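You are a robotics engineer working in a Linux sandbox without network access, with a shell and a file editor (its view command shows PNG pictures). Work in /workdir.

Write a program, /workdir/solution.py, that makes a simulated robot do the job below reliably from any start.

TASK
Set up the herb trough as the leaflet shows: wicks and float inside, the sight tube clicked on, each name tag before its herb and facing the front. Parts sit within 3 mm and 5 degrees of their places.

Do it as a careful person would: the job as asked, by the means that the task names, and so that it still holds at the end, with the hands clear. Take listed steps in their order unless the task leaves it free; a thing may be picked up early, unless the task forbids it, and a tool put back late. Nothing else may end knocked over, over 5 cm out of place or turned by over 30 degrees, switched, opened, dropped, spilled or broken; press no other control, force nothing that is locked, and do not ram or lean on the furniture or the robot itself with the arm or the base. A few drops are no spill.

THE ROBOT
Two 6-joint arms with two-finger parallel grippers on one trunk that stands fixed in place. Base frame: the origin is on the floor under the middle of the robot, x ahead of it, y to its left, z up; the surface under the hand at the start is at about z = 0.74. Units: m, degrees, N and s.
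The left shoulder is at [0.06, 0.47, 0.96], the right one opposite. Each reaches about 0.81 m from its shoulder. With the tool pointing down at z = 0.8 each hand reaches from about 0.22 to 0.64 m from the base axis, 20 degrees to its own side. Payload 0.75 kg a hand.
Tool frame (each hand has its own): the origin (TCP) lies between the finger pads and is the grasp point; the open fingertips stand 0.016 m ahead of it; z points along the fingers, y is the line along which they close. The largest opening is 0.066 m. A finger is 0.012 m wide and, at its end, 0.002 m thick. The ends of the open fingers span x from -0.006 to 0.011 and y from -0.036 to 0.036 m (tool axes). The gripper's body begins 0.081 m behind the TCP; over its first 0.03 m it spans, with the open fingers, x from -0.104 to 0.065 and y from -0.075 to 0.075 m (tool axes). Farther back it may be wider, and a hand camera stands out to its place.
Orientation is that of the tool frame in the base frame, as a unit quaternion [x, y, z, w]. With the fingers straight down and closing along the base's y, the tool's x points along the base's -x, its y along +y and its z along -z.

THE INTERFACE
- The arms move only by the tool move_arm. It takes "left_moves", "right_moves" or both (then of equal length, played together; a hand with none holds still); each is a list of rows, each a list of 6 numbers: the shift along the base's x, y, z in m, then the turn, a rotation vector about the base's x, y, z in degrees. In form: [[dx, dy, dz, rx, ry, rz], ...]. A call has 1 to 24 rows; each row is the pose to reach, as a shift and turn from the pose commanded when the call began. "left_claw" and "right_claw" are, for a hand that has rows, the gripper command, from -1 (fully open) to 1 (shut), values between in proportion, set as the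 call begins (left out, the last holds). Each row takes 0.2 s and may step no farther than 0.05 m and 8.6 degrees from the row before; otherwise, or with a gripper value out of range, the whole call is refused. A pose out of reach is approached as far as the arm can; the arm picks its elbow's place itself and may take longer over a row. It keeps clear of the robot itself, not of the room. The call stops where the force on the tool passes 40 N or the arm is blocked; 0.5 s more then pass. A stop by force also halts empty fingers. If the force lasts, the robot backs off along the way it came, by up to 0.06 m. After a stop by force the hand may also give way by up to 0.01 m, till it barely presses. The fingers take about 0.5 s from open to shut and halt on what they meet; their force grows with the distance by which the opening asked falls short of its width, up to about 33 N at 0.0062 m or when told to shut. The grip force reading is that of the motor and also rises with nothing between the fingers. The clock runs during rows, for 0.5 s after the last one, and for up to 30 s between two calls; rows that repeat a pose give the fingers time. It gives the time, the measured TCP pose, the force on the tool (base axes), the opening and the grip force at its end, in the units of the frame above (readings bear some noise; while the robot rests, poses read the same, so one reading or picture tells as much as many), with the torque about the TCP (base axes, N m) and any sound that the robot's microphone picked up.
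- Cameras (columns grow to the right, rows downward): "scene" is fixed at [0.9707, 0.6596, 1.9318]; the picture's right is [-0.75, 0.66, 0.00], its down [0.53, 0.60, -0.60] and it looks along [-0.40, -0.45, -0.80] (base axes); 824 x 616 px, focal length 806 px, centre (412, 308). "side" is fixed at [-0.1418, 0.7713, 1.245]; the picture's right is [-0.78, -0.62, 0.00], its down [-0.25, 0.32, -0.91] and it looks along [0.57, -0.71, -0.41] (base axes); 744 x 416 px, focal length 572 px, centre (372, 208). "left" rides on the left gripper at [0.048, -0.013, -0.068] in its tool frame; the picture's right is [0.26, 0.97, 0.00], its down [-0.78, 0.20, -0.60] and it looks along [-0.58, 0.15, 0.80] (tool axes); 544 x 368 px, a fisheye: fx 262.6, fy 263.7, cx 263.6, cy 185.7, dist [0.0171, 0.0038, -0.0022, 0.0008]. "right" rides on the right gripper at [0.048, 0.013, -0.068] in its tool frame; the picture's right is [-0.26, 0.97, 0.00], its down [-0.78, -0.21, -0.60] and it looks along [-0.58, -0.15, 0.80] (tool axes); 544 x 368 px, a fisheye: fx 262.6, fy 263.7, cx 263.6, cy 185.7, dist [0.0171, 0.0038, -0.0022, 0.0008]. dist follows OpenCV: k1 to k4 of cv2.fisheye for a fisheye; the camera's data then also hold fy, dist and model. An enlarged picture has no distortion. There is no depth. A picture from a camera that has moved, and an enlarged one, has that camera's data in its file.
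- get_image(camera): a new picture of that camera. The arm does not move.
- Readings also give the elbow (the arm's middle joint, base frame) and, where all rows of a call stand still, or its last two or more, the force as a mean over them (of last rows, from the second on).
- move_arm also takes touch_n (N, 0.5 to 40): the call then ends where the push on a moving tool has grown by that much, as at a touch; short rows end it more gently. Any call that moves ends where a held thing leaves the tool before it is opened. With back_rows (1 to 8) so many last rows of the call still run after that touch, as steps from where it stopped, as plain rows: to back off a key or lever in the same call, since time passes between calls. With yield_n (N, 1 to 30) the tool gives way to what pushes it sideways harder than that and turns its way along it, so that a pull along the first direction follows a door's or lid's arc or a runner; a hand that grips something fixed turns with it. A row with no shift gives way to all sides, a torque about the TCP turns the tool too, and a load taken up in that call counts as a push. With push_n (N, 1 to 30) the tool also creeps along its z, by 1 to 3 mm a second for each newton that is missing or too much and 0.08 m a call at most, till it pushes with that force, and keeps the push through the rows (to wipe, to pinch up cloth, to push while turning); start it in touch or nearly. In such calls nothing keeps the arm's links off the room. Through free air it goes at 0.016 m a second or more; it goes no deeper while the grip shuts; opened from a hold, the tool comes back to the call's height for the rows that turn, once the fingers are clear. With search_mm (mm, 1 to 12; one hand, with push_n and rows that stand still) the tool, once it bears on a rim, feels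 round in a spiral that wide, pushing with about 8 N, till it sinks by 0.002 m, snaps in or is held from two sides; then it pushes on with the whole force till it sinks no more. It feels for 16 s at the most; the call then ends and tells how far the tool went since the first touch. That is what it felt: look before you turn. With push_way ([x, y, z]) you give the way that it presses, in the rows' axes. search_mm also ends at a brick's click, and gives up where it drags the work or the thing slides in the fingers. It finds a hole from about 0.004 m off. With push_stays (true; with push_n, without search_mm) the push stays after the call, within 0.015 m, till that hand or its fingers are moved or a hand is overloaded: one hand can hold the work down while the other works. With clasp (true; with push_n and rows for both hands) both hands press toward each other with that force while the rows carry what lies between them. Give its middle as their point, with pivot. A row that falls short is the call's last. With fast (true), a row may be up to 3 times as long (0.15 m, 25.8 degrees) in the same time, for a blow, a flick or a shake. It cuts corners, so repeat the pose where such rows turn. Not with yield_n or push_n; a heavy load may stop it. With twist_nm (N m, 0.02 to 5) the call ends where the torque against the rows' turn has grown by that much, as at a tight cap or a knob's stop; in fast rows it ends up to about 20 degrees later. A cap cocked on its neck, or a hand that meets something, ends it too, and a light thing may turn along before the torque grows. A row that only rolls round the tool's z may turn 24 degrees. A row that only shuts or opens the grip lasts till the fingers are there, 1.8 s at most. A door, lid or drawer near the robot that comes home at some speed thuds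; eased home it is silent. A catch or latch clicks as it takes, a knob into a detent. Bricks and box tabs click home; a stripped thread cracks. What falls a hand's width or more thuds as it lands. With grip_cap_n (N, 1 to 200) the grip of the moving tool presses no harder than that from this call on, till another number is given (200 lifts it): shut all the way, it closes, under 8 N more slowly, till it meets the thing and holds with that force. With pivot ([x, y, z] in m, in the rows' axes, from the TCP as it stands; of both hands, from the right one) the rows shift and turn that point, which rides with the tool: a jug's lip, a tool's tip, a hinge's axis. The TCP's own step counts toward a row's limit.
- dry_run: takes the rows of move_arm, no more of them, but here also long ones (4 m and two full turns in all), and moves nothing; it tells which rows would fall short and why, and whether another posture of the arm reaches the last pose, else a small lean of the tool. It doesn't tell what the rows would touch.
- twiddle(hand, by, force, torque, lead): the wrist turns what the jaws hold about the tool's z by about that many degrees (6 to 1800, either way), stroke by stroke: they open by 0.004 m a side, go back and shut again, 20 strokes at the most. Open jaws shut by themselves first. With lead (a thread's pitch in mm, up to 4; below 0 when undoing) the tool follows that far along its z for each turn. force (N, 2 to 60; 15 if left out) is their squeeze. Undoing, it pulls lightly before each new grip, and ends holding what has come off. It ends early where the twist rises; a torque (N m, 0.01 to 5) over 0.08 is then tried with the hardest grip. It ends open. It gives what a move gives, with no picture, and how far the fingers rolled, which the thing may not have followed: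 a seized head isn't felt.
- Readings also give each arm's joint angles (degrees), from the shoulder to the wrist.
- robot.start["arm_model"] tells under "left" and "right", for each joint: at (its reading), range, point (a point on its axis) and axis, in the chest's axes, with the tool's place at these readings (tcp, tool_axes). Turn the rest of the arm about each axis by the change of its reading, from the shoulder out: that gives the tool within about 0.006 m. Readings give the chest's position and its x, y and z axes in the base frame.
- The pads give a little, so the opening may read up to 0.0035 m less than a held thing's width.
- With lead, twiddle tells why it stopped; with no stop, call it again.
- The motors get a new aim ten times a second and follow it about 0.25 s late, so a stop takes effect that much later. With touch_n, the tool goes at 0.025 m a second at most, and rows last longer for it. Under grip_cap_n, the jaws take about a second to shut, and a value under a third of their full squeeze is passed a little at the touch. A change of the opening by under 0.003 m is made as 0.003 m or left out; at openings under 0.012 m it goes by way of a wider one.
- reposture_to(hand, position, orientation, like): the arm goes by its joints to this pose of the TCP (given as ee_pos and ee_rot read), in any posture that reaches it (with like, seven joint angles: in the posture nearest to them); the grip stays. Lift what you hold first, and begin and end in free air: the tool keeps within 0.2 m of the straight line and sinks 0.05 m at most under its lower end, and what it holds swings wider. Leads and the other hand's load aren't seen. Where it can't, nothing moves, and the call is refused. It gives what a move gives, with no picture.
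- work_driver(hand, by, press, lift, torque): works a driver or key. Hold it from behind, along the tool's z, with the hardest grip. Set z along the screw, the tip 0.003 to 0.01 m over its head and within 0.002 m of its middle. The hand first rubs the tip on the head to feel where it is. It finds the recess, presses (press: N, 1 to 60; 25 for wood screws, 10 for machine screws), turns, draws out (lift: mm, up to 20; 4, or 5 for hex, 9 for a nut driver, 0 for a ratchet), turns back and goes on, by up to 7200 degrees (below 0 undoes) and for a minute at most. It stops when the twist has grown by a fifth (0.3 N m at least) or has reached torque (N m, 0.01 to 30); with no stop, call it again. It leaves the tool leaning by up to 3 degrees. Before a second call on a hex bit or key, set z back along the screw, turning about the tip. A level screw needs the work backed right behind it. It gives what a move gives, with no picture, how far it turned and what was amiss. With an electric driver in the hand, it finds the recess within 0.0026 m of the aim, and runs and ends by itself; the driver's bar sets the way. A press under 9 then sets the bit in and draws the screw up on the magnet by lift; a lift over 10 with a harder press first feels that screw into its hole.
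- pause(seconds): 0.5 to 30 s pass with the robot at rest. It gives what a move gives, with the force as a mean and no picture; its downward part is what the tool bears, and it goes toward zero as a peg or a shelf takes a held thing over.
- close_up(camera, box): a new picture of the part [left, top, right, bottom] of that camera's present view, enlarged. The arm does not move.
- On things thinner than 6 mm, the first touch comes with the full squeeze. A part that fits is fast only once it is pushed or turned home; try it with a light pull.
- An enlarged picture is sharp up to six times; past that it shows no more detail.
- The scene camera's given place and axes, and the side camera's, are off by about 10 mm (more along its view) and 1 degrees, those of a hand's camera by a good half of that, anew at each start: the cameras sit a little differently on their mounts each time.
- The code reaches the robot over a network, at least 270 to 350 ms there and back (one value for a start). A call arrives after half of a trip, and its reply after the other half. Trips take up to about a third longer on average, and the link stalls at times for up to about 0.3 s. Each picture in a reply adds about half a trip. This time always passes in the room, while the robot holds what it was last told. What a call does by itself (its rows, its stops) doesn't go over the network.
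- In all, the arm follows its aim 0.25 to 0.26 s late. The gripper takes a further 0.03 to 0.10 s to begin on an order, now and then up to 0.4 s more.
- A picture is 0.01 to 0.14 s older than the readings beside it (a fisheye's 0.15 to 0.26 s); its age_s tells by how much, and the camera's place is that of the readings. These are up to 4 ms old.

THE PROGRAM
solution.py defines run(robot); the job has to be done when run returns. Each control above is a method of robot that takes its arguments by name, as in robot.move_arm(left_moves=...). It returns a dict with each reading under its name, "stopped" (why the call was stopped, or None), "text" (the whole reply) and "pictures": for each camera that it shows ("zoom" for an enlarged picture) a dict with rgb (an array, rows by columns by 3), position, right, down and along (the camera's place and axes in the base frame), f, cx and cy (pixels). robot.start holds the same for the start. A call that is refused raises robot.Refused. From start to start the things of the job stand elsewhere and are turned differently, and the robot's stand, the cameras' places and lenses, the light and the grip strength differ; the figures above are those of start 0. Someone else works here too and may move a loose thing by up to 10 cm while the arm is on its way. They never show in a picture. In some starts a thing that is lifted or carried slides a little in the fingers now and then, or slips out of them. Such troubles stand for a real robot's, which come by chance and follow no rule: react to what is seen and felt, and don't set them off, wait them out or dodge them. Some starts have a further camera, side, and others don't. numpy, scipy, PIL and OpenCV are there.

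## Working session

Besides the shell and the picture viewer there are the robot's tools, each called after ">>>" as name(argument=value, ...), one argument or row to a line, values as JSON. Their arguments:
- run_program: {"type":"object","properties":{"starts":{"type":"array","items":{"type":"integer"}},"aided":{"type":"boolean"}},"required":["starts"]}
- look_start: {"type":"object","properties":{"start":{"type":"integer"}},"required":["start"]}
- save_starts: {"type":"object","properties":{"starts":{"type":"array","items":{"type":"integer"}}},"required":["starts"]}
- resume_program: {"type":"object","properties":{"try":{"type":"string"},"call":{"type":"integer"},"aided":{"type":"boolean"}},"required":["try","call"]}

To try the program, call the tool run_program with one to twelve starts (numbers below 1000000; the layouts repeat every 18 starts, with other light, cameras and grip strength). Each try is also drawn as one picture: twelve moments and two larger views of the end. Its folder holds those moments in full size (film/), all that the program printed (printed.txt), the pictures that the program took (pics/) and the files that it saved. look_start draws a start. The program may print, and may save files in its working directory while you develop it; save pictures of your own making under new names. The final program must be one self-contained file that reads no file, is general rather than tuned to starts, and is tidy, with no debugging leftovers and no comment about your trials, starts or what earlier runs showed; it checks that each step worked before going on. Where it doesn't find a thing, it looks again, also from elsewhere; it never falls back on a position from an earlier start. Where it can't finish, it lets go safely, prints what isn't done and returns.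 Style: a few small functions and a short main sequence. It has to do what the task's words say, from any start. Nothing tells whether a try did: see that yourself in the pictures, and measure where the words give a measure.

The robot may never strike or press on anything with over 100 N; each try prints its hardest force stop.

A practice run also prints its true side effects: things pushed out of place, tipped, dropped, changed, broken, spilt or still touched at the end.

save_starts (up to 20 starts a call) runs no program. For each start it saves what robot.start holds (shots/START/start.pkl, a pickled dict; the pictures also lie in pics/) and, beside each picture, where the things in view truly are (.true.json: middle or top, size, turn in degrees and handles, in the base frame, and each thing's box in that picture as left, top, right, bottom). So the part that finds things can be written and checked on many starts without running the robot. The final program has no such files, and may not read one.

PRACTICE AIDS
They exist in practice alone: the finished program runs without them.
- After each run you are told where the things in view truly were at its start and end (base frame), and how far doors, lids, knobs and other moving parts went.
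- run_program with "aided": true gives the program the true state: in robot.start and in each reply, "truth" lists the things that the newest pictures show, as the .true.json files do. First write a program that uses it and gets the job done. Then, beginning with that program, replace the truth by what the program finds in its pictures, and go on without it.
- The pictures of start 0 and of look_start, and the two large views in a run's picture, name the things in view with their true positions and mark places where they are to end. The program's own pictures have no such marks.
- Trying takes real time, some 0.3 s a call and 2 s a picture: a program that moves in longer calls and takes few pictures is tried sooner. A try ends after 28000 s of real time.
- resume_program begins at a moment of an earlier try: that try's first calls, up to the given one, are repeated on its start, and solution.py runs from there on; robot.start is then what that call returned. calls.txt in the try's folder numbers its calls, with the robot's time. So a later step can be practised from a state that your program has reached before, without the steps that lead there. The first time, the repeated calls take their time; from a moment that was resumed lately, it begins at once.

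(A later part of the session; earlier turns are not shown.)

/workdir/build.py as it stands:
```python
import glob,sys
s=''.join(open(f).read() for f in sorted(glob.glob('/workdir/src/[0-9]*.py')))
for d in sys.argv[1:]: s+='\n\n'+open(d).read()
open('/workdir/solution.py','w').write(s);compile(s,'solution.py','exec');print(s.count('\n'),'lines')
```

>>> run_program(
  starts=[19,20,21,23,24,27,28,29,31,32,33,35],
  aided=true,
)

```text
start 19: the program ran to its end; ended at 1109 s after 598 calls; force stops 0; side effects: none; picture: runs/015_start19/film.png
truly, at the start (base frame, m): herb trough middle [0.443, -0.023, 0.777], turned -88.0 degrees; trough deck middle [0.423, 0.386, 0.768], turned 7.0 degrees; basil pot middle [0.484, -0.477, 0.797], turned 83.0 degrees; basil name tag middle [0.51, -0.26, 0.769], turned -90.0 degrees; wick stick middle [0.346, 0.103, 0.761], turned 147.0 degrees; chives pot middle [0.324, -0.124, 0.797], turned -17.0 degrees; chives name tag middle [0.405, -0.26, 0.769], turned -90.0 degrees; wick stick middle [0.355, 0.166, 0.746], turned -7.0 degrees; sage pot middle [0.371, -0.485, 0.797], turned -162.0 degrees; sage name tag middle [0.3, -0.26, 0.769], turned -90.0 degrees; wick stick middle [0.308, 0.279, 0.77], turned 18.0 degrees; gauge float middle [0.468, 0.239, 0.793], turned 91.0 degrees; sight tube middle [0.547, 0.233, 0.774], turned 145.0 degrees; trough deck board middle [0.417, 0.313, 0.752], turned -89.0 degrees; herb pot board middle [0.405, -0.32, 0.752], turned -90.0 degrees; herb trough leaflet middle [0.71, -0.01, 0.873], turned -90.0 degrees
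truly, at the end (base frame, m): herb trough middle [0.435, -0.031, 0.777], turned -88.0 degrees; trough deck middle [0.436, -0.032, 0.809], turned -88.0 degrees; basil pot middle [0.447, 0.068, 0.834], turned -162.0 degrees; basil name tag middle [0.393, 0.067, 0.818], turned -88.0 degrees; wick stick middle [0.449, -0.011, 0.766], turned 109.0 degrees; chives pot middle [0.45, -0.011, 0.834], turned -170.0 degrees; chives name tag middle [0.395, -0.013, 0.818], turned -88.0 degrees; wick stick middle [0.447, 0.069, 0.766], turned 116.0 degrees; sage pot middle [0.453, -0.091, 0.834], turned -169.0 degrees; sage name tag middle [0.398, -0.094, 0.818], turned -88.0 degrees; wick stick middle [0.452, -0.091, 0.766], turned -140.0 degrees; gauge float middle [0.461, -0.148, 0.789], turned -70.0 degrees; sight tube middle [0.462, -0.149, 0.838], turned 80.0 degrees; herb pot board middle [0.405, -0.32, 0.752], turned -90.0 degrees; red sock middle [0.408, 0.525, 0.759], its own corners (two of the hem, then the upper outer ends) [[0.485, 0.537, 0.747], [0.381, 0.544, 0.741], [0.399, 0.512, 0.741], [0.396, 0.466, 0.743]], the middle of its top edge [0.433, 0.539, 0.797], 34% lying open; trough deck board middle [0.416, 0.314, 0.752], turned -89.0 degrees
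{'Trying again: the chives pot is not where it was expected.': 1, 'The herb trough is set up.': 1}

start 20: the program ran to its end; ended at 1087 s after 635 calls; force stops 0; side effects: none; picture: runs/015_start20/film.png
truly, at the start (base frame, m): herb trough middle [0.516, -0.025, 0.777], turned -89.0 degrees; trough deck middle [0.522, 0.347, 0.768], turned -3.0 degrees; basil pot middle [0.61, -0.421, 0.806], turned -41.0 degrees; basil name tag middle [0.61, -0.26, 0.769], turned -90.0 degrees; wick stick middle [0.329, 0.294, 0.746], turned -99.0 degrees; chives pot middle [0.362, -0.378, 0.806], turned -100.0 degrees; chives name tag middle [0.505, -0.26, 0.769], turned -90.0 degrees; wick stick middle [0.415, -0.028, 0.761], turned 9.0 degrees; sage pot middle [0.527, -0.531, 0.797], turned -86.0 degrees; sage name tag middle [0.4, -0.26, 0.769], turned -90.0 degrees; wick stick middle [0.341, 0.035, 0.761], turned 108.0 degrees; gauge float middle [0.582, 0.196, 0.793], turned -39.0 degrees; sight tube middle [0.636, 0.212, 0.774], turned 87.0 degrees; herb pot board middle [0.505, -0.32, 0.752], turned -90.0 degrees; trough deck board middle [0.52, 0.292, 0.752], turned -93.0 degrees
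truly, at the end (base frame, m): herb trough middle [0.525, -0.02, 0.777], turned -88.0 degrees; trough deck middle [0.526, -0.021, 0.809], turned -88.0 degrees; basil pot middle [0.538, 0.08, 0.834], turned -102.0 degrees; basil name tag middle [0.484, 0.078, 0.818], turned -88.0 degrees; wick stick middle [0.537, 0.08, 0.766], turned 118.0 degrees; chives pot middle [0.541, 0.0, 0.834], turned -1.0 degrees; chives name tag middle [0.486, -0.002, 0.818], turned -88.0 degrees; wick stick middle [0.54, 0.001, 0.766], turned 99.0 degrees; sage pot middle [0.543, -0.08, 0.834], turned -51.0 degrees; sage name tag middle [0.489, -0.081, 0.818], turned -88.0 degrees; wick stick middle [0.542, -0.079, 0.766], turned 135.0 degrees; gauge float middle [0.552, -0.137, 0.789], turned -70.0 degrees; sight tube middle [0.552, -0.138, 0.838], turned -48.0 degrees; red sock middle [0.508, 0.525, 0.759], its own corners (two of the hem, then the upper outer ends) [[0.585, 0.537, 0.747], [0.481, 0.544, 0.741], [0.499, 0.512, 0.741], [0.496, 0.466, 0.743]], the middle of its top edge [0.533, 0.539, 0.797], 34% lying open; herb pot board middle [0.505, -0.319, 0.752], turned -90.0 degrees; trough deck board middle [0.52, 0.292, 0.752], turned -93.0 degrees
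{'Trying again: the sage pot is not where it was expected.': 1, 'The herb trough is set up.': 1}

start 21: the program ran to its end; ended at 900 s after 516 calls; force stops 0; side effects: none; picture: runs/015_start21/film.png
truly, at the start (base frame, m): herb trough middle [0.437, -0.016, 0.777], turned -92.0 degrees; trough deck middle [0.413, 0.368, 0.768], turned 4.0 degrees; basil pot middle [0.548, -0.483, 0.797], turned -158.0 degrees; basil name tag middle [0.513, -0.262, 0.769], turned -88.0 degrees; wick stick middle [0.24, 0.077, 0.761], turned -113.0 degrees; chives pot middle [0.293, -0.01, 0.797], turned -57.0 degrees; chives name tag middle [0.408, -0.265, 0.769], turned -88.0 degrees; wick stick middle [0.346, 0.151, 0.761], turned -4.0 degrees; sage pot middle [0.29, -0.406, 0.806], turned 160.0 degrees; sage name tag middle [0.303, -0.268, 0.769], turned -88.0 degrees; wick stick middle [0.583, 0.283, 0.77], turned -93.0 degrees; gauge float middle [0.465, 0.254, 0.793], turned -141.0 degrees; sight tube middle [0.542, 0.246, 0.774], turned 94.0 degrees; herb pot board middle [0.41, -0.325, 0.752], turned -88.0 degrees; serviette middle [0.663, -0.339, 0.76], its own corners [[0.592, -0.375, 0.751], [0.619, -0.269, 0.758], [0.621, -0.286, 0.757], [0.737, -0.435, 0.741]], 25% lying open; trough deck board middle [0.417, 0.313, 0.752], turned -86.0 degrees
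truly, at the end (base frame, m): herb trough middle [0.436, -0.018, 0.777], turned -93.0 degrees; trough deck middle [0.435, -0.017, 0.809], turned -93.0 degrees; basil pot middle [0.453, 0.082, 0.834], turned -12.0 degrees; basil name tag middle [0.399, 0.084, 0.818], turned -93.0 degrees; wick stick middle [0.447, -0.078, 0.766], turned 70.0 degrees; chives pot middle [0.45, 0.002, 0.834], turned -68.0 degrees; chives name tag middle [0.396, 0.005, 0.818], turned -93.0 degrees; wick stick middle [0.45, 0.002, 0.766], turned -30.0 degrees; sage pot middle [0.447, -0.077, 0.834], turned -150.0 degrees; sage name tag middle [0.392, -0.076, 0.818], turned -92.0 degrees; wick stick middle [0.454, 0.082, 0.766], turned 77.0 degrees; gauge float middle [0.452, -0.137, 0.789], turned 164.0 degrees; sight tube middle [0.451, -0.136, 0.838], turned -104.0 degrees; red sock middle [0.408, 0.525, 0.759], its own corners (two of the hem, then the upper outer ends) [[0.485, 0.537, 0.747], [0.381, 0.544, 0.741], [0.399, 0.512, 0.741], [0.396, 0.466, 0.743]], the middle of its top edge [0.433, 0.539, 0.797], 34% lying open; trough deck board middle [0.417, 0.313, 0.752], turned -86.0 degrees; herb pot board middle [0.409, -0.326, 0.752], turned -88.0 degrees
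{'Trying again: the left arm does not reach there.': 1, 'The herb trough is set up.': 1}

start 23: the program ran to its end; ended at 1470 s after 834 calls; force stops 0; side effects: none; picture: runs/015_start23/film.png
truly, at the start (base frame, m): herb trough middle [0.54, -0.004, 0.777], turned -87.0 degrees; trough deck middle [0.483, 0.359, 0.768], turned 1.0 degrees; basil pot middle [0.696, -0.067, 0.769], turned -18.0 degrees; basil name tag middle [0.611, -0.254, 0.769], turned -86.0 degrees; wick stick middle [0.35, 0.074, 0.761], turned -71.0 degrees; chives pot middle [0.385, -0.098, 0.797], turned -85.0 degrees; chives name tag middle [0.506, -0.262, 0.769], turned -86.0 degrees; wick stick middle [0.506, 0.192, 0.77], turned 66.0 degrees; sage pot middle [0.661, -0.568, 0.769], turned -173.0 degrees; sage name tag middle [0.401, -0.269, 0.769], turned -86.0 degrees; wick stick middle [0.373, 0.142, 0.761], turned 145.0 degrees; gauge float middle [0.534, 0.229, 0.793], turned 91.0 degrees; sight tube middle [0.604, 0.23, 0.774], turned 91.0 degrees; herb pot board middle [0.51, -0.321, 0.752], turned -86.0 degrees; trough deck board middle [0.483, 0.304, 0.752], turned -89.0 degrees
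truly, at the end (base frame, m): herb trough middle [0.47, 0.014, 0.777], turned -82.0 degrees; trough deck middle [0.47, 0.015, 0.809], turned -82.0 degrees; basil pot middle [0.469, 0.116, 0.834], turned -40.0 degrees; basil name tag middle [0.416, 0.108, 0.818], turned -82.0 degrees; wick stick middle [0.492, -0.043, 0.766], turned -107.0 degrees; chives pot middle [0.482, 0.037, 0.834], turned 14.0 degrees; chives name tag middle [0.428, 0.029, 0.818], turned -83.0 degrees; wick stick middle [0.47, 0.115, 0.766], turned 88.0 degrees; sage pot middle [0.492, -0.042, 0.834], turned -138.0 degrees; sage name tag middle [0.439, -0.05, 0.818], turned -81.0 degrees; wick stick middle [0.481, 0.036, 0.766], turned 172.0 degrees; gauge float middle [0.508, -0.1, 0.789], turned 102.0 degrees; sight tube middle [0.508, -0.099, 0.838], turned 132.0 degrees; trough deck board middle [0.483, 0.304, 0.752], turned -89.0 degrees; red sock middle [0.508, 0.526, 0.759], its own corners (two of the hem, then the upper outer ends) [[0.584, 0.537, 0.747], [0.481, 0.544, 0.741], [0.499, 0.513, 0.741], [0.496, 0.466, 0.743]], the middle of its top edge [0.533, 0.539, 0.797], 34% lying open; herb pot board middle [0.51, -0.321, 0.752], turned -86.0 degrees
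{'Trying again: the float was missed.': 1, 'Trying again: the deck slipped from the fingers.': 1, 'The herb trough is set up.': 1}

start 24: the program ran to its end; ended at 1349 s after 544 calls; force stops 0; side effects: none; picture: runs/015_start24/film.png
truly, at the start (base frame, m): herb trough middle [0.493, -0.026, 0.777], turned -88.0 degrees; trough deck middle [0.467, 0.361, 0.768], turned 0.0 degrees; basil pot middle [0.613, -0.165, 0.797], turned -18.0 degrees; basil name tag middle [0.555, -0.262, 0.769], turned -89.0 degrees; wick stick middle [0.556, 0.264, 0.77], turned 95.0 degrees; chives pot middle [0.511, -0.445, 0.806], turned 10.0 degrees; chives name tag middle [0.45, -0.263, 0.769], turned -89.0 degrees; wick stick middle [0.614, 0.07, 0.761], turned 25.0 degrees; sage pot middle [0.368, -0.424, 0.806], turned 34.0 degrees; sage name tag middle [0.345, -0.265, 0.769], turned -89.0 degrees; wick stick middle [0.638, 0.121, 0.761], turned -103.0 degrees; gauge float middle [0.516, 0.231, 0.793], turned 90.0 degrees; sight tube middle [0.586, 0.23, 0.774], turned 90.0 degrees; herb pot board middle [0.451, -0.323, 0.752], turned -89.0 degrees; trough deck board middle [0.467, 0.306, 0.752], turned -90.0 degrees; herb trough leaflet middle [0.761, -0.016, 0.873], turned -90.0 degrees
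truly, at the end (base frame, m): herb trough middle [0.49, -0.026, 0.777], turned -89.0 degrees; trough deck middle [0.467, 0.361, 0.768], turned 0.0 degrees; basil pot middle [0.613, -0.165, 0.797], turned -18.0 degrees; basil name tag middle [0.555, -0.262, 0.769], turned -89.0 degrees; wick stick middle [0.505, -0.086, 0.766], turned 97.0 degrees; chives pot middle [0.511, -0.445, 0.806], turned 10.0 degrees; chives name tag middle [0.45, -0.263, 0.769], turned -89.0 degrees; wick stick middle [0.614, 0.07, 0.761], turned 25.0 degrees; sage pot middle [0.368, -0.424, 0.806], turned 34.0 degrees; sage name tag middle [0.345, -0.265, 0.769], turned -89.0 degrees; wick stick middle [0.638, 0.121, 0.761], turned -103.0 degrees; gauge float middle [0.516, 0.231, 0.793], turned 90.0 degrees; sight tube middle [0.586, 0.23, 0.774], turned 90.0 degrees; herb pot board middle [0.451, -0.323, 0.752], turned -89.0 degrees; red sock middle [0.458, 0.525, 0.759], its own corners (two of the hem, then the upper outer ends) [[0.535, 0.537, 0.747], [0.431, 0.544, 0.741], [0.449, 0.512, 0.741], [0.446, 0.466, 0.743]], the middle of its top edge [0.483, 0.539, 0.797], 34% lying open; trough deck board middle [0.467, 0.306, 0.752], turned -90.0 degrees
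{'Trying again: the trough was missed.': 16, 'Given up: the wick could not be put in its place. Not in place: deck, basil pot, chives pot, sage pot, basil tag, chives tag, sage tag, float, sight t': 1}

start 27: the program ran to its end; ended at 1224 s after 579 calls; force stops 0; side effects: none; picture: runs/015_start27/film.png
truly, at the start (base frame, m): herb trough middle [0.552, 0.004, 0.777], turned -92.0 degrees; trough deck middle [0.505, 0.355, 0.768], turned 0.0 degrees; basil pot middle [0.569, -0.349, 0.806], turned 23.0 degrees; basil name tag middle [0.625, -0.264, 0.769], turned -90.0 degrees; wick stick middle [0.467, 0.247, 0.77], turned 74.0 degrees; chives pot middle [0.489, -0.501, 0.797], turned 20.0 degrees; chives name tag middle [0.52, -0.264, 0.769], turned -90.0 degrees; wick stick middle [0.423, 0.061, 0.761], turned -144.0 degrees; sage pot middle [0.35, -0.103, 0.797], turned 61.0 degrees; sage name tag middle [0.415, -0.265, 0.769], turned -90.0 degrees; wick stick middle [0.647, 0.18, 0.77], turned -3.0 degrees; gauge float middle [0.555, 0.225, 0.793], turned 90.0 degrees; sight tube middle [0.625, 0.225, 0.774], turned 90.0 degrees; herb pot board middle [0.52, -0.324, 0.752], turned -90.0 degrees; trough deck board middle [0.505, 0.3, 0.752], turned -90.0 degrees; serviette middle [0.763, -0.339, 0.76], its own corners [[0.692, -0.375, 0.751], [0.719, -0.269, 0.758], [0.721, -0.286, 0.757], [0.837, -0.435, 0.741]], 25% lying open
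truly, at the end (base frame, m): herb trough middle [0.507, -0.049, 0.777], turned -89.0 degrees; trough deck middle [0.528, -0.01, 0.825], turned -93.0 degrees; basil pot middle [0.569, -0.352, 0.806], turned 23.0 degrees; basil name tag middle [0.625, -0.267, 0.769], turned -90.0 degrees; wick stick middle [0.521, -0.029, 0.766], turned 29.0 degrees; chives pot middle [0.489, -0.501, 0.797], turned 20.0 degrees; chives name tag middle [0.52, -0.267, 0.769], turned -90.0 degrees; wick stick middle [0.522, -0.109, 0.766], turned -102.0 degrees; sage pot middle [0.35, -0.103, 0.797], turned 61.0 degrees; sage name tag middle [0.415, -0.267, 0.769], turned -90.0 degrees; wick stick middle [0.52, 0.051, 0.766], turned 52.0 degrees; gauge float middle [0.531, -0.167, 0.789], turned -32.0 degrees; sight tube middle [0.631, 0.261, 0.76], turned 164.0 degrees; red sock middle [0.508, 0.525, 0.759], its own corners (two of the hem, then the upper outer ends) [[0.585, 0.537, 0.747], [0.481, 0.544, 0.741], [0.499, 0.512, 0.741], [0.496, 0.466, 0.743]], the middle of its top edge [0.533, 0.539, 0.797], 34% lying open; trough deck board middle [0.499, 0.301, 0.752], turned -91.0 degrees; herb pot board middle [0.52, -0.328, 0.752], turned -90.0 degrees
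{'Trying again: the deck slipped from the fingers.': 3, 'Trying again: the right arm was stopped: out of reach.': 1, 'Given up: the deck was not found. Not in place: deck, basil pot, chives pot, sage pot, basil tag, chives tag, sage tag, sight tube': 1}

start 28: the program ran to its end; ended at 1653 s after 665 calls; force stops 0; side effects: none; picture: runs/015_start28/film.png
truly, at the start (base frame, m): herb trough middle [0.488, -0.008, 0.777], turned -89.0 degrees; trough deck middle [0.431, 0.391, 0.768], turned 177.0 degrees; basil pot middle [0.597, -0.287, 0.806], turned -94.0 degrees; basil name tag middle [0.552, -0.28, 0.769], turned -95.0 degrees; wick stick middle [0.343, 0.068, 0.761], turned -27.0 degrees; chives pot middle [0.437, -0.485, 0.797], turned -138.0 degrees; chives name tag middle [0.447, -0.271, 0.769], turned -95.0 degrees; wick stick middle [0.579, 0.049, 0.761], turned -125.0 degrees; sage pot middle [0.309, -0.398, 0.806], turned 9.0 degrees; sage name tag middle [0.342, -0.262, 0.769], turned -95.0 degrees; wick stick middle [0.34, 0.103, 0.761], turned -135.0 degrees; gauge float middle [0.505, 0.225, 0.793], turned 90.0 degrees; sight tube middle [0.575, 0.225, 0.774], turned 90.0 degrees; herb pot board middle [0.442, -0.33, 0.752], turned -95.0 degrees; trough deck board middle [0.455, 0.3, 0.752], turned -90.0 degrees; serviette middle [0.713, -0.339, 0.76], its own corners [[0.642, -0.375, 0.751], [0.669, -0.269, 0.758], [0.671, -0.286, 0.757], [0.787, -0.435, 0.741]], 25% lying open
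truly, at the end (base frame, m): herb trough middle [0.474, 0.002, 0.777], turned -90.0 degrees; trough deck middle [0.431, 0.391, 0.768], turned 177.0 degrees; basil pot middle [0.597, -0.287, 0.806], turned -94.0 degrees; basil name tag middle [0.552, -0.28, 0.769], turned -95.0 degrees; wick stick middle [0.487, 0.022, 0.766], turned -59.0 degrees; chives pot middle [0.437, -0.485, 0.797], turned -138.0 degrees; chives name tag middle [0.447, -0.271, 0.769], turned -95.0 degrees; wick stick middle [0.579, 0.049, 0.761], turned -125.0 degrees; sage pot middle [0.309, -0.398, 0.806], turned 9.0 degrees; sage name tag middle [0.342, -0.262, 0.769], turned -95.0 degrees; wick stick middle [0.487, -0.058, 0.766], turned 175.0 degrees; gauge float middle [0.505, 0.225, 0.793], turned 90.0 degrees; sight tube middle [0.575, 0.225, 0.774], turned 90.0 degrees; herb pot board middle [0.442, -0.33, 0.752], turned -95.0 degrees; red sock middle [0.458, 0.525, 0.759], its own corners (two of the hem, then the upper outer ends) [[0.535, 0.537, 0.747], [0.431, 0.544, 0.741], [0.449, 0.512, 0.741], [0.446, 0.466, 0.743]], the middle of its top edge [0.483, 0.539, 0.797], 34% lying open; trough deck board middle [0.455, 0.3, 0.752], turned -90.0 degrees
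{'Trying again: the trough was missed.': 16, 'Given up: the wick could not be put in its place. Not in place: deck, basil pot, chives pot, sage pot, basil tag, chives tag, sage tag, float, sight t': 1}

start 29: the program ran to its end; ended at 1111 s after 597 calls; force stops 0; side effects: none; picture: runs/015_start29/film.png
truly, at the start (base frame, m): herb trough middle [0.484, -0.072, 0.777], turned -95.0 degrees; trough deck middle [0.471, 0.319, 0.768], turned 0.0 degrees; basil pot middle [0.685, -0.546, 0.797], turned -180.0 degrees; basil name tag middle [0.56, -0.31, 0.769], turned -90.0 degrees; wick stick middle [0.273, -0.013, 0.761], turned 95.0 degrees; chives pot middle [0.455, -0.581, 0.797], turned -53.0 degrees; chives name tag middle [0.455, -0.31, 0.769], turned -90.0 degrees; wick stick middle [0.628, 0.105, 0.761], turned -20.0 degrees; sage pot middle [0.3, -0.154, 0.797], turned -86.0 degrees; sage name tag middle [0.35, -0.31, 0.769], turned -90.0 degrees; wick stick middle [0.311, 0.065, 0.761], turned -37.0 degrees; gauge float middle [0.52, 0.189, 0.793], turned 90.0 degrees; sight tube middle [0.587, 0.175, 0.774], turned -95.0 degrees; herb pot board middle [0.455, -0.37, 0.752], turned -90.0 degrees; trough deck board middle [0.471, 0.264, 0.752], turned -90.0 degrees; serviette middle [0.713, -0.389, 0.76], its own corners [[0.642, -0.425, 0.751], [0.669, -0.319, 0.758], [0.671, -0.336, 0.757], [0.787, -0.485, 0.741]], 25% lying open
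truly, at the end (base frame, m): herb trough middle [0.5, -0.061, 0.777], turned -96.0 degrees; trough deck middle [0.501, -0.06, 0.809], turned -96.0 degrees; basil pot middle [0.525, 0.038, 0.834], turned -82.0 degrees; basil name tag middle [0.472, 0.044, 0.818], turned -95.0 degrees; wick stick middle [0.508, -0.122, 0.766], turned 154.0 degrees; chives pot middle [0.518, -0.04, 0.834], turned 172.0 degrees; chives name tag middle [0.463, -0.036, 0.818], turned -95.0 degrees; wick stick middle [0.525, 0.038, 0.766], turned 7.0 degrees; sage pot middle [0.509, -0.121, 0.834], turned 63.0 degrees; sage name tag middle [0.455, -0.115, 0.818], turned -96.0 degrees; wick stick middle [0.517, -0.042, 0.766], turned -88.0 degrees; gauge float middle [0.509, -0.18, 0.789], turned -90.0 degrees; sight tube middle [0.51, -0.179, 0.838], turned -159.0 degrees; red sock middle [0.458, 0.475, 0.759], its own corners (two of the hem, then the upper outer ends) [[0.535, 0.487, 0.747], [0.431, 0.494, 0.741], [0.449, 0.462, 0.741], [0.446, 0.416, 0.743]], the middle of its top edge [0.483, 0.489, 0.797], 34% lying open; herb pot board middle [0.448, -0.376, 0.752], turned -91.0 degrees; trough deck board middle [0.471, 0.264, 0.752], turned -90.0 degrees
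{'Trying again: the sage pot is not where it was expected.': 1, 'The herb trough is set up.': 1}

start 31: the program ran to its end; ended at 1268 s after 701 calls; force stops 0; side effects: none; picture: runs/015_start31/film.png
truly, at the start (base frame, m): herb trough middle [0.538, -0.017, 0.777], turned -90.0 degrees; trough deck middle [0.485, 0.355, 0.768], turned 2.0 degrees; basil pot middle [0.463, -0.293, 0.806], turned -1.0 degrees; basil name tag middle [0.613, -0.254, 0.769], turned -90.0 degrees; wick stick middle [0.381, 0.054, 0.761], turned 135.0 degrees; chives pot middle [0.565, -0.495, 0.797], turned -174.0 degrees; chives name tag middle [0.508, -0.254, 0.769], turned -90.0 degrees; wick stick middle [0.449, 0.008, 0.761], turned 170.0 degrees; sage pot middle [0.374, -0.433, 0.806], turned 10.0 degrees; sage name tag middle [0.403, -0.255, 0.769], turned -90.0 degrees; wick stick middle [0.364, 0.175, 0.77], turned -64.0 degrees; gauge float middle [0.534, 0.207, 0.793], turned 70.0 degrees; sight tube middle [0.61, 0.23, 0.774], turned 92.0 degrees; herb pot board middle [0.508, -0.314, 0.752], turned -90.0 degrees; trough deck board middle [0.487, 0.301, 0.752], turned -88.0 degrees
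truly, at the end (base frame, m): herb trough middle [0.548, -0.022, 0.777], turned -91.0 degrees; trough deck middle [0.547, -0.022, 0.809], turned -91.0 degrees; basil pot middle [0.563, 0.078, 0.834], turned 81.0 degrees; basil name tag middle [0.508, 0.079, 0.818], turned -92.0 degrees; wick stick middle [0.562, -0.002, 0.766], turned 29.0 degrees; chives pot middle [0.562, -0.002, 0.834], turned -75.0 degrees; chives name tag middle [0.507, -0.001, 0.818], turned -91.0 degrees; wick stick middle [0.564, 0.077, 0.766], turned 173.0 degrees; sage pot middle [0.56, -0.083, 0.834], turned -155.0 degrees; sage name tag middle [0.505, -0.082, 0.818], turned -92.0 degrees; wick stick middle [0.561, -0.083, 0.766], turned 159.0 degrees; gauge float middle [0.567, -0.141, 0.789], turned 79.0 degrees; sight tube middle [0.566, -0.14, 0.838], turned 89.0 degrees; trough deck board middle [0.487, 0.301, 0.752], turned -88.0 degrees; red sock middle [0.508, 0.526, 0.759], its own corners (two of the hem, then the upper outer ends) [[0.584, 0.537, 0.747], [0.481, 0.544, 0.741], [0.499, 0.513, 0.741], [0.496, 0.466, 0.743]], the middle of its top edge [0.533, 0.539, 0.797], 34% lying open; herb pot board middle [0.507, -0.312, 0.752], turned -89.0 degrees
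{'Trying again: the basil pot slipped from the fingers.': 1, 'Trying again: the right arm was stopped: out of reach.': 1, 'The herb trough is set up.': 1}

start 32: the program ran to its end; ended at 1496 s after 576 calls; force stops 0; side effects: none; picture: runs/015_start32/film.png
truly, at the start (base frame, m): herb trough middle [0.504, -0.105, 0.777], turned -85.0 degrees; trough deck middle [0.447, 0.265, 0.768], turned -2.0 degrees; basil pot middle [0.438, -0.606, 0.797], turned 114.0 degrees; basil name tag middle [0.553, -0.352, 0.769], turned -88.0 degrees; wick stick middle [0.319, 0.042, 0.761], turned 167.0 degrees; chives pot middle [0.532, -0.512, 0.806], turned -1.0 degrees; chives name tag middle [0.448, -0.355, 0.769], turned -88.0 degrees; wick stick middle [0.576, 0.057, 0.746], turned -3.0 degrees; sage pot middle [0.43, -0.452, 0.806], turned -42.0 degrees; sage name tag middle [0.344, -0.359, 0.769], turned -88.0 degrees; wick stick middle [0.602, -0.003, 0.761], turned 112.0 degrees; gauge float middle [0.492, 0.133, 0.793], turned 88.0 degrees; sight tube middle [0.562, 0.13, 0.774], turned 88.0 degrees; herb pot board middle [0.451, -0.415, 0.752], turned -88.0 degrees; trough deck board middle [0.445, 0.21, 0.752], turned -92.0 degrees; serviette middle [0.713, -0.439, 0.76], its own corners [[0.642, -0.475, 0.751], [0.669, -0.369, 0.758], [0.671, -0.386, 0.757], [0.787, -0.535, 0.741]], 25% lying open
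truly, at the end (base frame, m): herb trough middle [0.508, -0.106, 0.777], turned -86.0 degrees; trough deck middle [0.447, 0.265, 0.768], turned -2.0 degrees; basil pot middle [0.438, -0.606, 0.797], turned 114.0 degrees; basil name tag middle [0.553, -0.352, 0.769], turned -88.0 degrees; wick stick middle [0.527, -0.165, 0.766], turned 91.0 degrees; chives pot middle [0.532, -0.512, 0.806], turned -1.0 degrees; chives name tag middle [0.448, -0.355, 0.769], turned -88.0 degrees; wick stick middle [0.576, 0.057, 0.746], turned -3.0 degrees; sage pot middle [0.43, -0.452, 0.806], turned -42.0 degrees; sage name tag middle [0.344, -0.359, 0.769], turned -88.0 degrees; wick stick middle [0.602, -0.003, 0.761], turned 112.0 degrees; gauge float middle [0.492, 0.133, 0.793], turned 88.0 degrees; sight tube middle [0.562, 0.13, 0.774], turned 88.0 degrees; red sock middle [0.458, 0.425, 0.759], its own corners (two of the hem, then the upper outer ends) [[0.535, 0.437, 0.747], [0.431, 0.444, 0.741], [0.449, 0.412, 0.741], [0.446, 0.366, 0.743]], the middle of its top edge [0.483, 0.439, 0.797], 34% lying open; herb pot board middle [0.451, -0.415, 0.752], turned -88.0 degrees; trough deck board middle [0.445, 0.21, 0.752], turned -92.0 degrees
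{'Trying again: the trough was missed.': 16, 'Given up: the wick could not be put in its place. Not in place: deck, basil pot, chives pot, sage pot, basil tag, chives tag, sage tag, float, sight t': 1}

start 33: the program ran to its end; ended at 1421 s after 733 calls; force stops 0; side effects: none; picture: runs/015_start33/film.png
truly, at the start (base frame, m): herb trough middle [0.435, -0.01, 0.777], turned -90.0 degrees; trough deck middle [0.409, 0.367, 0.768], turned -7.0 degrees; basil pot middle [0.455, -0.314, 0.806], turned -11.0 degrees; basil name tag middle [0.505, -0.277, 0.769], turned -92.0 degrees; wick stick middle [0.548, 0.019, 0.761], turned 76.0 degrees; chives pot middle [0.553, -0.069, 0.797], turned -114.0 degrees; chives name tag middle [0.4, -0.273, 0.769], turned -92.0 degrees; wick stick middle [0.32, 0.133, 0.761], turned -169.0 degrees; sage pot middle [0.333, -0.489, 0.797], turned 41.0 degrees; sage name tag middle [0.295, -0.27, 0.769], turned -92.0 degrees; wick stick middle [0.411, 0.24, 0.77], turned -3.0 degrees; gauge float middle [0.443, 0.232, 0.793], turned 83.0 degrees; sight tube middle [0.512, 0.223, 0.774], turned 83.0 degrees; herb pot board middle [0.398, -0.333, 0.752], turned -92.0 degrees; trough deck board middle [0.402, 0.312, 0.752], turned -97.0 degrees; serviette middle [0.663, -0.339, 0.76], its own corners [[0.592, -0.375, 0.751], [0.619, -0.269, 0.758], [0.621, -0.286, 0.757], [0.737, -0.435, 0.741]], 25% lying open
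truly, at the end (base frame, m): herb trough middle [0.44, -0.008, 0.777], turned -88.0 degrees; trough deck middle [0.441, -0.008, 0.809], turned -88.0 degrees; basil pot middle [0.451, 0.093, 0.834], turned 150.0 degrees; basil name tag middle [0.397, 0.091, 0.818], turned -88.0 degrees; wick stick middle [0.452, 0.092, 0.766], turned -165.0 degrees; chives pot middle [0.453, 0.012, 0.834], turned -56.0 degrees; chives name tag middle [0.388, -0.259, 0.751], turned -174.0 degrees; wick stick middle [0.456, -0.068, 0.766], turned 106.0 degrees; sage pot middle [0.457, -0.068, 0.834], turned -66.0 degrees; sage name tag middle [0.297, -0.291, 0.769], turned -92.0 degrees; wick stick middle [0.453, 0.013, 0.766], turned -36.0 degrees; gauge float middle [0.466, -0.125, 0.789], turned -48.0 degrees; sight tube middle [0.466, -0.126, 0.838], turned 124.0 degrees; herb pot board middle [0.4, -0.355, 0.752], turned -92.0 degrees; trough deck board middle [0.402, 0.312, 0.752], turned -97.0 degrees; red sock middle [0.408, 0.525, 0.759], its own corners (two of the hem, then the upper outer ends) [[0.485, 0.537, 0.747], [0.381, 0.544, 0.741], [0.399, 0.512, 0.741], [0.396, 0.466, 0.743]], the middle of its top edge [0.433, 0.539, 0.797], 34% lying open
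{'Trying again: the left arm does not reach there.': 1, 'Trying again: the chives tag was missed.': 1, 'Trying again: the chives tag is out of reach.': 15, 'Given up: the chives tag could not be put in its place. Not in place: chives tag, sage tag': 1}

start 35: the program ran to its end; ended at 1441 s after 756 calls; force stops 0; side effects: none; picture: runs/015_start35/film.png
truly, at the start (base frame, m): herb trough middle [0.536, -0.013, 0.777], turned -97.0 degrees; trough deck middle [0.497, 0.363, 0.768], turned -3.0 degrees; basil pot middle [0.618, -0.388, 0.806], turned 172.0 degrees; basil name tag middle [0.603, -0.279, 0.769], turned -92.0 degrees; wick stick middle [0.622, 0.159, 0.751], turned 164.0 degrees; chives pot middle [0.697, -0.482, 0.797], turned 57.0 degrees; chives name tag middle [0.498, -0.275, 0.769], turned -92.0 degrees; wick stick middle [0.357, 0.103, 0.761], turned -85.0 degrees; sage pot middle [0.406, -0.573, 0.769], turned -178.0 degrees; sage name tag middle [0.393, -0.27, 0.769], turned -92.0 degrees; wick stick middle [0.367, 0.014, 0.761], turned 106.0 degrees; gauge float middle [0.545, 0.213, 0.793], turned 50.0 degrees; sight tube middle [0.594, 0.219, 0.774], turned 120.0 degrees; herb pot board middle [0.496, -0.335, 0.752], turned -92.0 degrees; trough deck board middle [0.494, 0.308, 0.752], turned -93.0 degrees
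truly, at the end (base frame, m): herb trough middle [0.538, -0.013, 0.777], turned -95.0 degrees; trough deck middle [0.537, -0.013, 0.809], turned -95.0 degrees; basil pot middle [0.56, 0.084, 0.834], turned -38.0 degrees; basil name tag middle [0.506, 0.09, 0.818], turned -95.0 degrees; wick stick middle [0.561, 0.085, 0.766], turned 104.0 degrees; chives pot middle [0.554, 0.006, 0.834], turned 138.0 degrees; chives name tag middle [0.499, 0.01, 0.818], turned -95.0 degrees; wick stick middle [0.546, -0.073, 0.766], turned -130.0 degrees; sage pot middle [0.547, -0.074, 0.834], turned -85.0 degrees; sage name tag middle [0.492, -0.07, 0.818], turned -95.0 degrees; wick stick middle [0.554, 0.006, 0.766], turned -154.0 degrees; gauge float middle [0.549, -0.132, 0.789], turned 57.0 degrees; sight tube middle [0.549, -0.133, 0.838], turned -139.0 degrees; herb pot board middle [0.496, -0.333, 0.752], turned -93.0 degrees; trough deck board middle [0.496, 0.306, 0.752], turned -93.0 degrees; red sock middle [0.508, 0.525, 0.759], its own corners (two of the hem, then the upper outer ends) [[0.585, 0.537, 0.747], [0.481, 0.544, 0.741], [0.499, 0.512, 0.741], [0.496, 0.466, 0.743]], the middle of its top edge [0.533, 0.539, 0.797], 34% lying open
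truly, parts that move: kitchen window side leaf turns from 0 (shut) to 105 (open) degrees: -0 at the start, -0 to -0 on the way, -0 at the end
{'Trying again: the wick was missed.': 1, 'Trying again: the right arm was stopped: out of reach.': 1, 'The herb trough is set up.': 1}
```

```bash
cd /workdir; wc -l src/*.py dev_log.py build.py; ls runs | tail -14
```

```text
  130 src/10_geometry.py
  207 src/20_shapes.py
  112 src/30_view.py
  169 src/35_arm.py
  123 src/40_calibrate.py
  171 src/50_fit.py
  106 src/55_find.py
   60 src/60_clutter.py
  173 src/65_plan.py
  153 src/70_bench.py
  276 src/80_job.py
   34 dev_log.py
    4 build.py
 1718 total
013_start1
014_start5
015_start19
015_start20
015_start21
015_start23
015_start24
015_start27
015_start28
015_start29
015_start31
015_start32
015_start33
015_start35
```

```bash
cd /workdir; cat src/80_job.py
```

```text
# ---------------------------------------------------------------- handling

def grasp(bench, arm, part, grip, lift):
    def tool(distance=0.0):
        return withdrawn(part.pose @ grip.tool, distance)

    bench.go(arm, arm.chain.joints(tool(lift)), grip.opening)
    planned = tool()
    bench.confirm(part, arm.look(apply(part.pose, part.skin)))
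    bench.doubtful.add(part)
    if abs(tool() - planned).max() > 0.3:
        raise Failed(f'the {part.name} is turned another way')
    if arm.gap > grip.opening + 2 * MM:
        arm.set_gap(grip.opening)
    arm.settle(tool(lift), PAD, 1.5 * MM, 4 * MM)
    bench.views = []
    arm.glide(arm.line(tool(4 * MM)), speed=0.06)
    arm.settle(tool(), PAD, 1.2 * MM, MM, rounds=4)
    DEBUG('at', part, arm, tool(), PAD)
    arm.set_gap(0)
    DEBUG('grip', part, arm)
    if abs(arm.gap - grip.width + 1.2 * MM) > 2 * MM + 0.03 * grip.width:
        raise Failed(f'the {part.name} was missed')
    offset = difference(shift(PAD), inv(arm.tool) @ tool() @ shift(PAD)) * [1, 0, 1, 0, 1, 0]
    arm.load, arm.hold, part.sunk = part, moved(shift(PAD), offset) @ shift(-PAD) @ inv(grip.tool), 0.0


def release(arm, gap, lift):
    """Stops pushing, opens the fingers and draws them off."""
    arm.load = None
    arm.follow([arm.joints])
    arm.set_gap(gap)
    arm.glide(arm.line(withdrawn(arm.tool, lift)), speed=0.08)


def insert(arm, place, seated, entry):
    """Leads the held part through each gate of a place till the tool has its seated pose; returns whether it got there."""
    part = arm.load

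    def height():
        return apply(arm.tool, entry)[2] - apply(seated, entry)[2]

    def home():
        return not place.host or part.fast and height() < min(5 * MM, place.gates[-1] / 2)

    for gate, floor in zip(place.gates, [*np.add(place.gates[1:], 4 * MM), -3 * MM]):
        arm.settle(shift((gate + 3 * MM) * Z) @ seated, entry, (0.7 if place.host else 2) * MM, 2 * MM, min(1.2 * DEG, MM / part.radius))
        DEBUG('above', part, arm, seated, entry)
        free = arm.lower(shift(floor * Z) @ seated)
        DEBUG('down', part, arm, seated, entry)
        if not free:
            break
    for push in (16, 26):
        if not home() and not part.fast and height() < place.gates[0] - 2 * MM:
            arm.follow(arm.line(shift(-2 * MM * Z) @ arm.tool), speed=0.03, push=push)
            DEBUG('down', part, arm, seated, entry)
    for _ in range(2):
        if not home():
            arm.feel(6 if part.fast else 24)
            DEBUG('down', part, arm, seated, entry)
    return home()


def put(bench, arm, grip, place, symmetry):
    part = arm.load

    def tool(height=0.0):
        return shift(height * Z) @ place.pose @ symmetry @ inv(arm.hold)

    bench.go(arm, arm.chain.joints(tool(place.lift)))
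    for _ in range(3):
        for height in (place.gates[0] + 16 * MM, place.gates[0] + 4 * MM):
            view = arm.look()
            bench.check_hold(arm, view)
            if place.host and part is not bench.deck:
                bench.confirm(place.host, view)
            arm.glide(arm.line(tool(height)), speed=0.08)
        if insert(arm, place, tool(), apply(arm.hold @ inv(symmetry), part.entry)):
            break
        arm.follow(arm.line(shift((tool(place.lift) - arm.tool)[2, 3] * Z) @ arm.tool), speed=0.06)
    else:
        bench.doubtful.add(place.host)
        raise Failed(f'the {part.name} does not go into its place')
    part.pose, part.sunk = place.pose @ symmetry, place.gates[-1]
    release(arm, grip.opening, place.lift)
    view = arm.look()
    if place.host and not bench.follow(place.host, [view]):
        bench.doubtful.add(place.host)
    part.pose = place.pose @ symmetry
    if bench.follow(part, [view], slack(1.5, 1, 0.5, 0.08 / part.radius)) > 0.65 and place.holds(part):
        bench.doubtful.discard(part)


def carry(bench, part, move):
    """Makes one move; a part that cannot be set down where it should goes back where it came from."""
    arm = move.arm
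    part.pose = part.pose @ move.first_symmetry
    grasp(bench, arm, part, move.grip, move.start.lift)
    arm.follow(arm.line(withdrawn(arm.tool, move.start.lift)), speed=0.06)
    bench.check_hold(arm, arm.look(apply(arm.tool @ arm.hold, part.skin)))
    try:
        put(bench, arm, move.grip, move.end, move.last_symmetry)
    finally:
        if arm.load:
            put(bench, arm, move.grip, move.start, move.first_symmetry)


def pull(bench, distance):
    """Drags the trough toward the robot by its front wall."""
    host = bench.host
    holds, goal = list(itertools.product(bench.arms, host.handles)), Place(shift(-distance * X) @ host.pose)
    cost, moves = plan_moves(host, holds, Place(host.pose), [], [goal], bench.others(host, bench.trough), bench.clutter)
    DEBUG('plan', host, cost, moves)
    if not moves:
        raise Failed('the trough cannot be drawn nearer')
    arm, grip = moves[0][:2]
    grasp(bench, arm, host, grip, goal.lift)
    arm.follow(arm.line(shift(2 * MM * Z - distance * X) @ arm.tool), speed=0.04)
    host.pose = goal.pose
    bench.pulled += distance
    bench.note(host)
    release(arm, grip.opening, goal.lift)


def let_go(bench):
    """Sets down whatever the hands hold, opens them and raises them."""
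    for arm in bench.arms:
        with contextlib.suppress(Failed):
            if arm.load:
                arm.lower(shift((TABLE - apply(arm.tool @ arm.hold, arm.load.skin)[:, 2].min()) * Z) @ arm.tool)
                arm.load.pose = arm.tool @ arm.hold
        with contextlib.suppress(Failed):
            if arm.load or arm.tool[2, 3] < REST[2] - 0.08:
                release(arm, min(arm.gap + 10 * MM, WIDEST), 0.04)


# ---------------------------------------------------------------- the job

def route(bench, part, goals, others):
    """The cost and the moves of the best way to bring a part to one of the goals, past the other parts."""
    holds = [(arm, grip) for arm in bench.arms for grip in part.grips
             if all(piece.distance(apply(grip.tool, hand_body(arm.side))).min() > 4 * MM for piece in part.solids)]
    here = Place(part.pose, gates=(part.sunk,))
    if norm((part.pose - goals[0].pose)[:3, 3]) < 0.025:
        here.lift = goals[0].lift
    cost, moves = plan_moves(part, holds, here, [], goals, others, bench.clutter)
    if cost < 2 or part is bench.deck:
        return cost, moves
    if part in bench.tags:
        stops = [slot for slot in tag_slots(bench) if all(norm((slot.pose - other.pose)[:3, 3]) > 0.03 for other in others)]
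    else:
        stops = resting_places(part, others, bench.clutter)
    return plan_moves(part, holds, here, stops, goals, others, bench.clutter)


def clearing(bench, part, goal, distance):
    """What the part's way would cost with the trough that much nearer and loose parts gone, and the room that this needs."""
    trough = bench.trough
    room = [apply(shift(-ahead * X) @ trough.pose, trough.skin) for ahead in np.arange(0.02, distance + 0.03, 0.015) if distance]
    others = [copy.copy(other) if other in bench.assembly else other for other in bench.others(part, *movable(bench))]
    for other in set(others) - set(bench.parts):
        other.pose = shift(-distance * X) @ other.pose
    cost, moves = route(bench, part, [Place(shift(-distance * X) @ goal.pose, lift=goal.lift)], others)
    for move in moves[:1]:
        room += list(hand_sweep(move.arm, move.grip, part.pose @ move.first_symmetry @ move.grip.tool, move.start.lift))
    return cost + 600 * distance ** 2, np.concatenate(room or [np.zeros((1, 3))]), distance


def movable(bench):
    """The loose parts that can be stood anywhere on the table."""
    return bench.others(bench.deck, *bench.tags, *bench.assembly)


def make_room(bench, part, goal, cost):
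    """Moves one thing out of the part's way, if that is worth it; returns whether it did."""

    def in_the_way(room):
        return [other for other in movable(bench) if other is not part and clearance(room, [other]).min() < 6 * MM]

    options = [clearing(bench, part, goal, distance) for distance in (0, 0.03, 0.045, 0.075) if bench.pulled + distance < 0.08]
    best, room, distance = min(((price + 1.5 * len(in_the_way(room)), room, distance) for price, room, distance in options),
                               key=lambda option: option[0])
    DEBUG('room', [round(float(option[0]), 1) for option in options], distance, [other.name for other in in_the_way(room)])
    if not best + 0.5 < cost:
        return False
    for other in in_the_way(room):
        places = [place for place in resting_places(other, bench.others(other), bench.clutter)
                  if norm(room - apply(place.pose, other.middle)).min() > other.radius + 0.03]
        price, moves = route(bench, other, places, bench.others(other)) if places else (np.inf, [])
        DEBUG('plan', other, price, moves)
        if moves:
            carry(bench, other, moves[0])
            return True
    if distance and not in_the_way(room):
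        pull(bench, distance)
        return True
    return False


def install(bench, part, goal):
    """Brings a part to its place, move by move, and looks and plans anew whenever something goes wrong."""
    for arm in bench.arms:
        arm.tried = []
    for _ in range(16):
        try:
            bench.update(part)
            if part.fast and goal.holds(part):
                bench.assembly[part] = bench.assembly[goal.host] @ inv(goal.host.pose) @ part.pose
                return
            cost, moves = route(bench, part, [goal], bench.others(part))
            DEBUG('plan', part, cost, moves)
            if cost > 2 + len(moves) and make_room(bench, part, goal, cost):
                continue
            if not moves:
                raise Failed(f'the {part.name} is out of reach')
            carry(bench, part, moves[0])
        except Failed as trouble:
            print(f'Trying again: {trouble}.')
            bench.doubtful.add(part)
            let_go(bench)
    raise Hopeless(f'the {part.name} could not be put in its place')


def complete(bench, steps):
    """Puts some parts in their places, then looks them over and does again what does not hold."""
    for _ in range(3):
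        for part, goal in steps:
            if part not in bench.assembly:
                install(bench, part, goal)
        views = bench.inspect(bench.host)
        for part, goal in steps:
            if bench.follow(part, views, loose_slack(part)) < 0.7 or not goal.holds(part):
                bench.examine(part)
                if part.pose is None or not goal.holds(part):
                    del bench.assembly[part]
        if all(part in bench.assembly for part, _ in steps):
            return
    raise Hopeless('some parts do not stay in their places')


def seat(host, at, height, gates, lift):
    return Place(shift(np.r_[at, height] * MM), host, np.multiply(gates, MM), lift * MM)


def tag_slots(bench):
    return [seat(bench.deck, at, 2, [13], 32) for at in TAG_PLACES]


def assemble(bench):
    """The steps of the leaflet."""
    trough, deck = bench.trough, bench.deck
    bench.update(trough)
    wicks = sorted(bench.wicks, key=lambda wick: np.inf if wick.pose is None else wick.pose[0, 3] + (not wick.upright))
    sockets = [seat(trough, at, 5, [11], 80) for at in reversed(POT_PLACES)]
    complete(bench, [*zip(wicks, sockets), (bench.float, seat(trough, GAUGE_PLACE, 5, [11.5], 80))])
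    install(bench, deck, seat(trough, (0, 0), 58, [35, 8], 52))
    install(bench, bench.tube, seat(deck, GAUGE_PLACE, 15, [8], 40))
    holes = [seat(deck, at, -21, [36], 55) for at in POT_PLACES]
    complete(bench, [*zip(bench.pots, holes), *zip(bench.tags, tag_slots(bench))])


def run(robot):
    robot = WRAP(robot)
    bench = Bench(robot)
    DEBUG('start', bench)
    try:
        assemble(bench)
        print('The herb trough is set up.')
    except (Failed, Hopeless) as trouble:
        let_go(bench)
        print(f'Given up: {trouble}. Not in place:', ', '.join(part.name for part in bench.parts if part not in bench.assembly))
    for arm in bench.arms:
        with contextlib.suppress(Failed):
            bench.park(arm)
```

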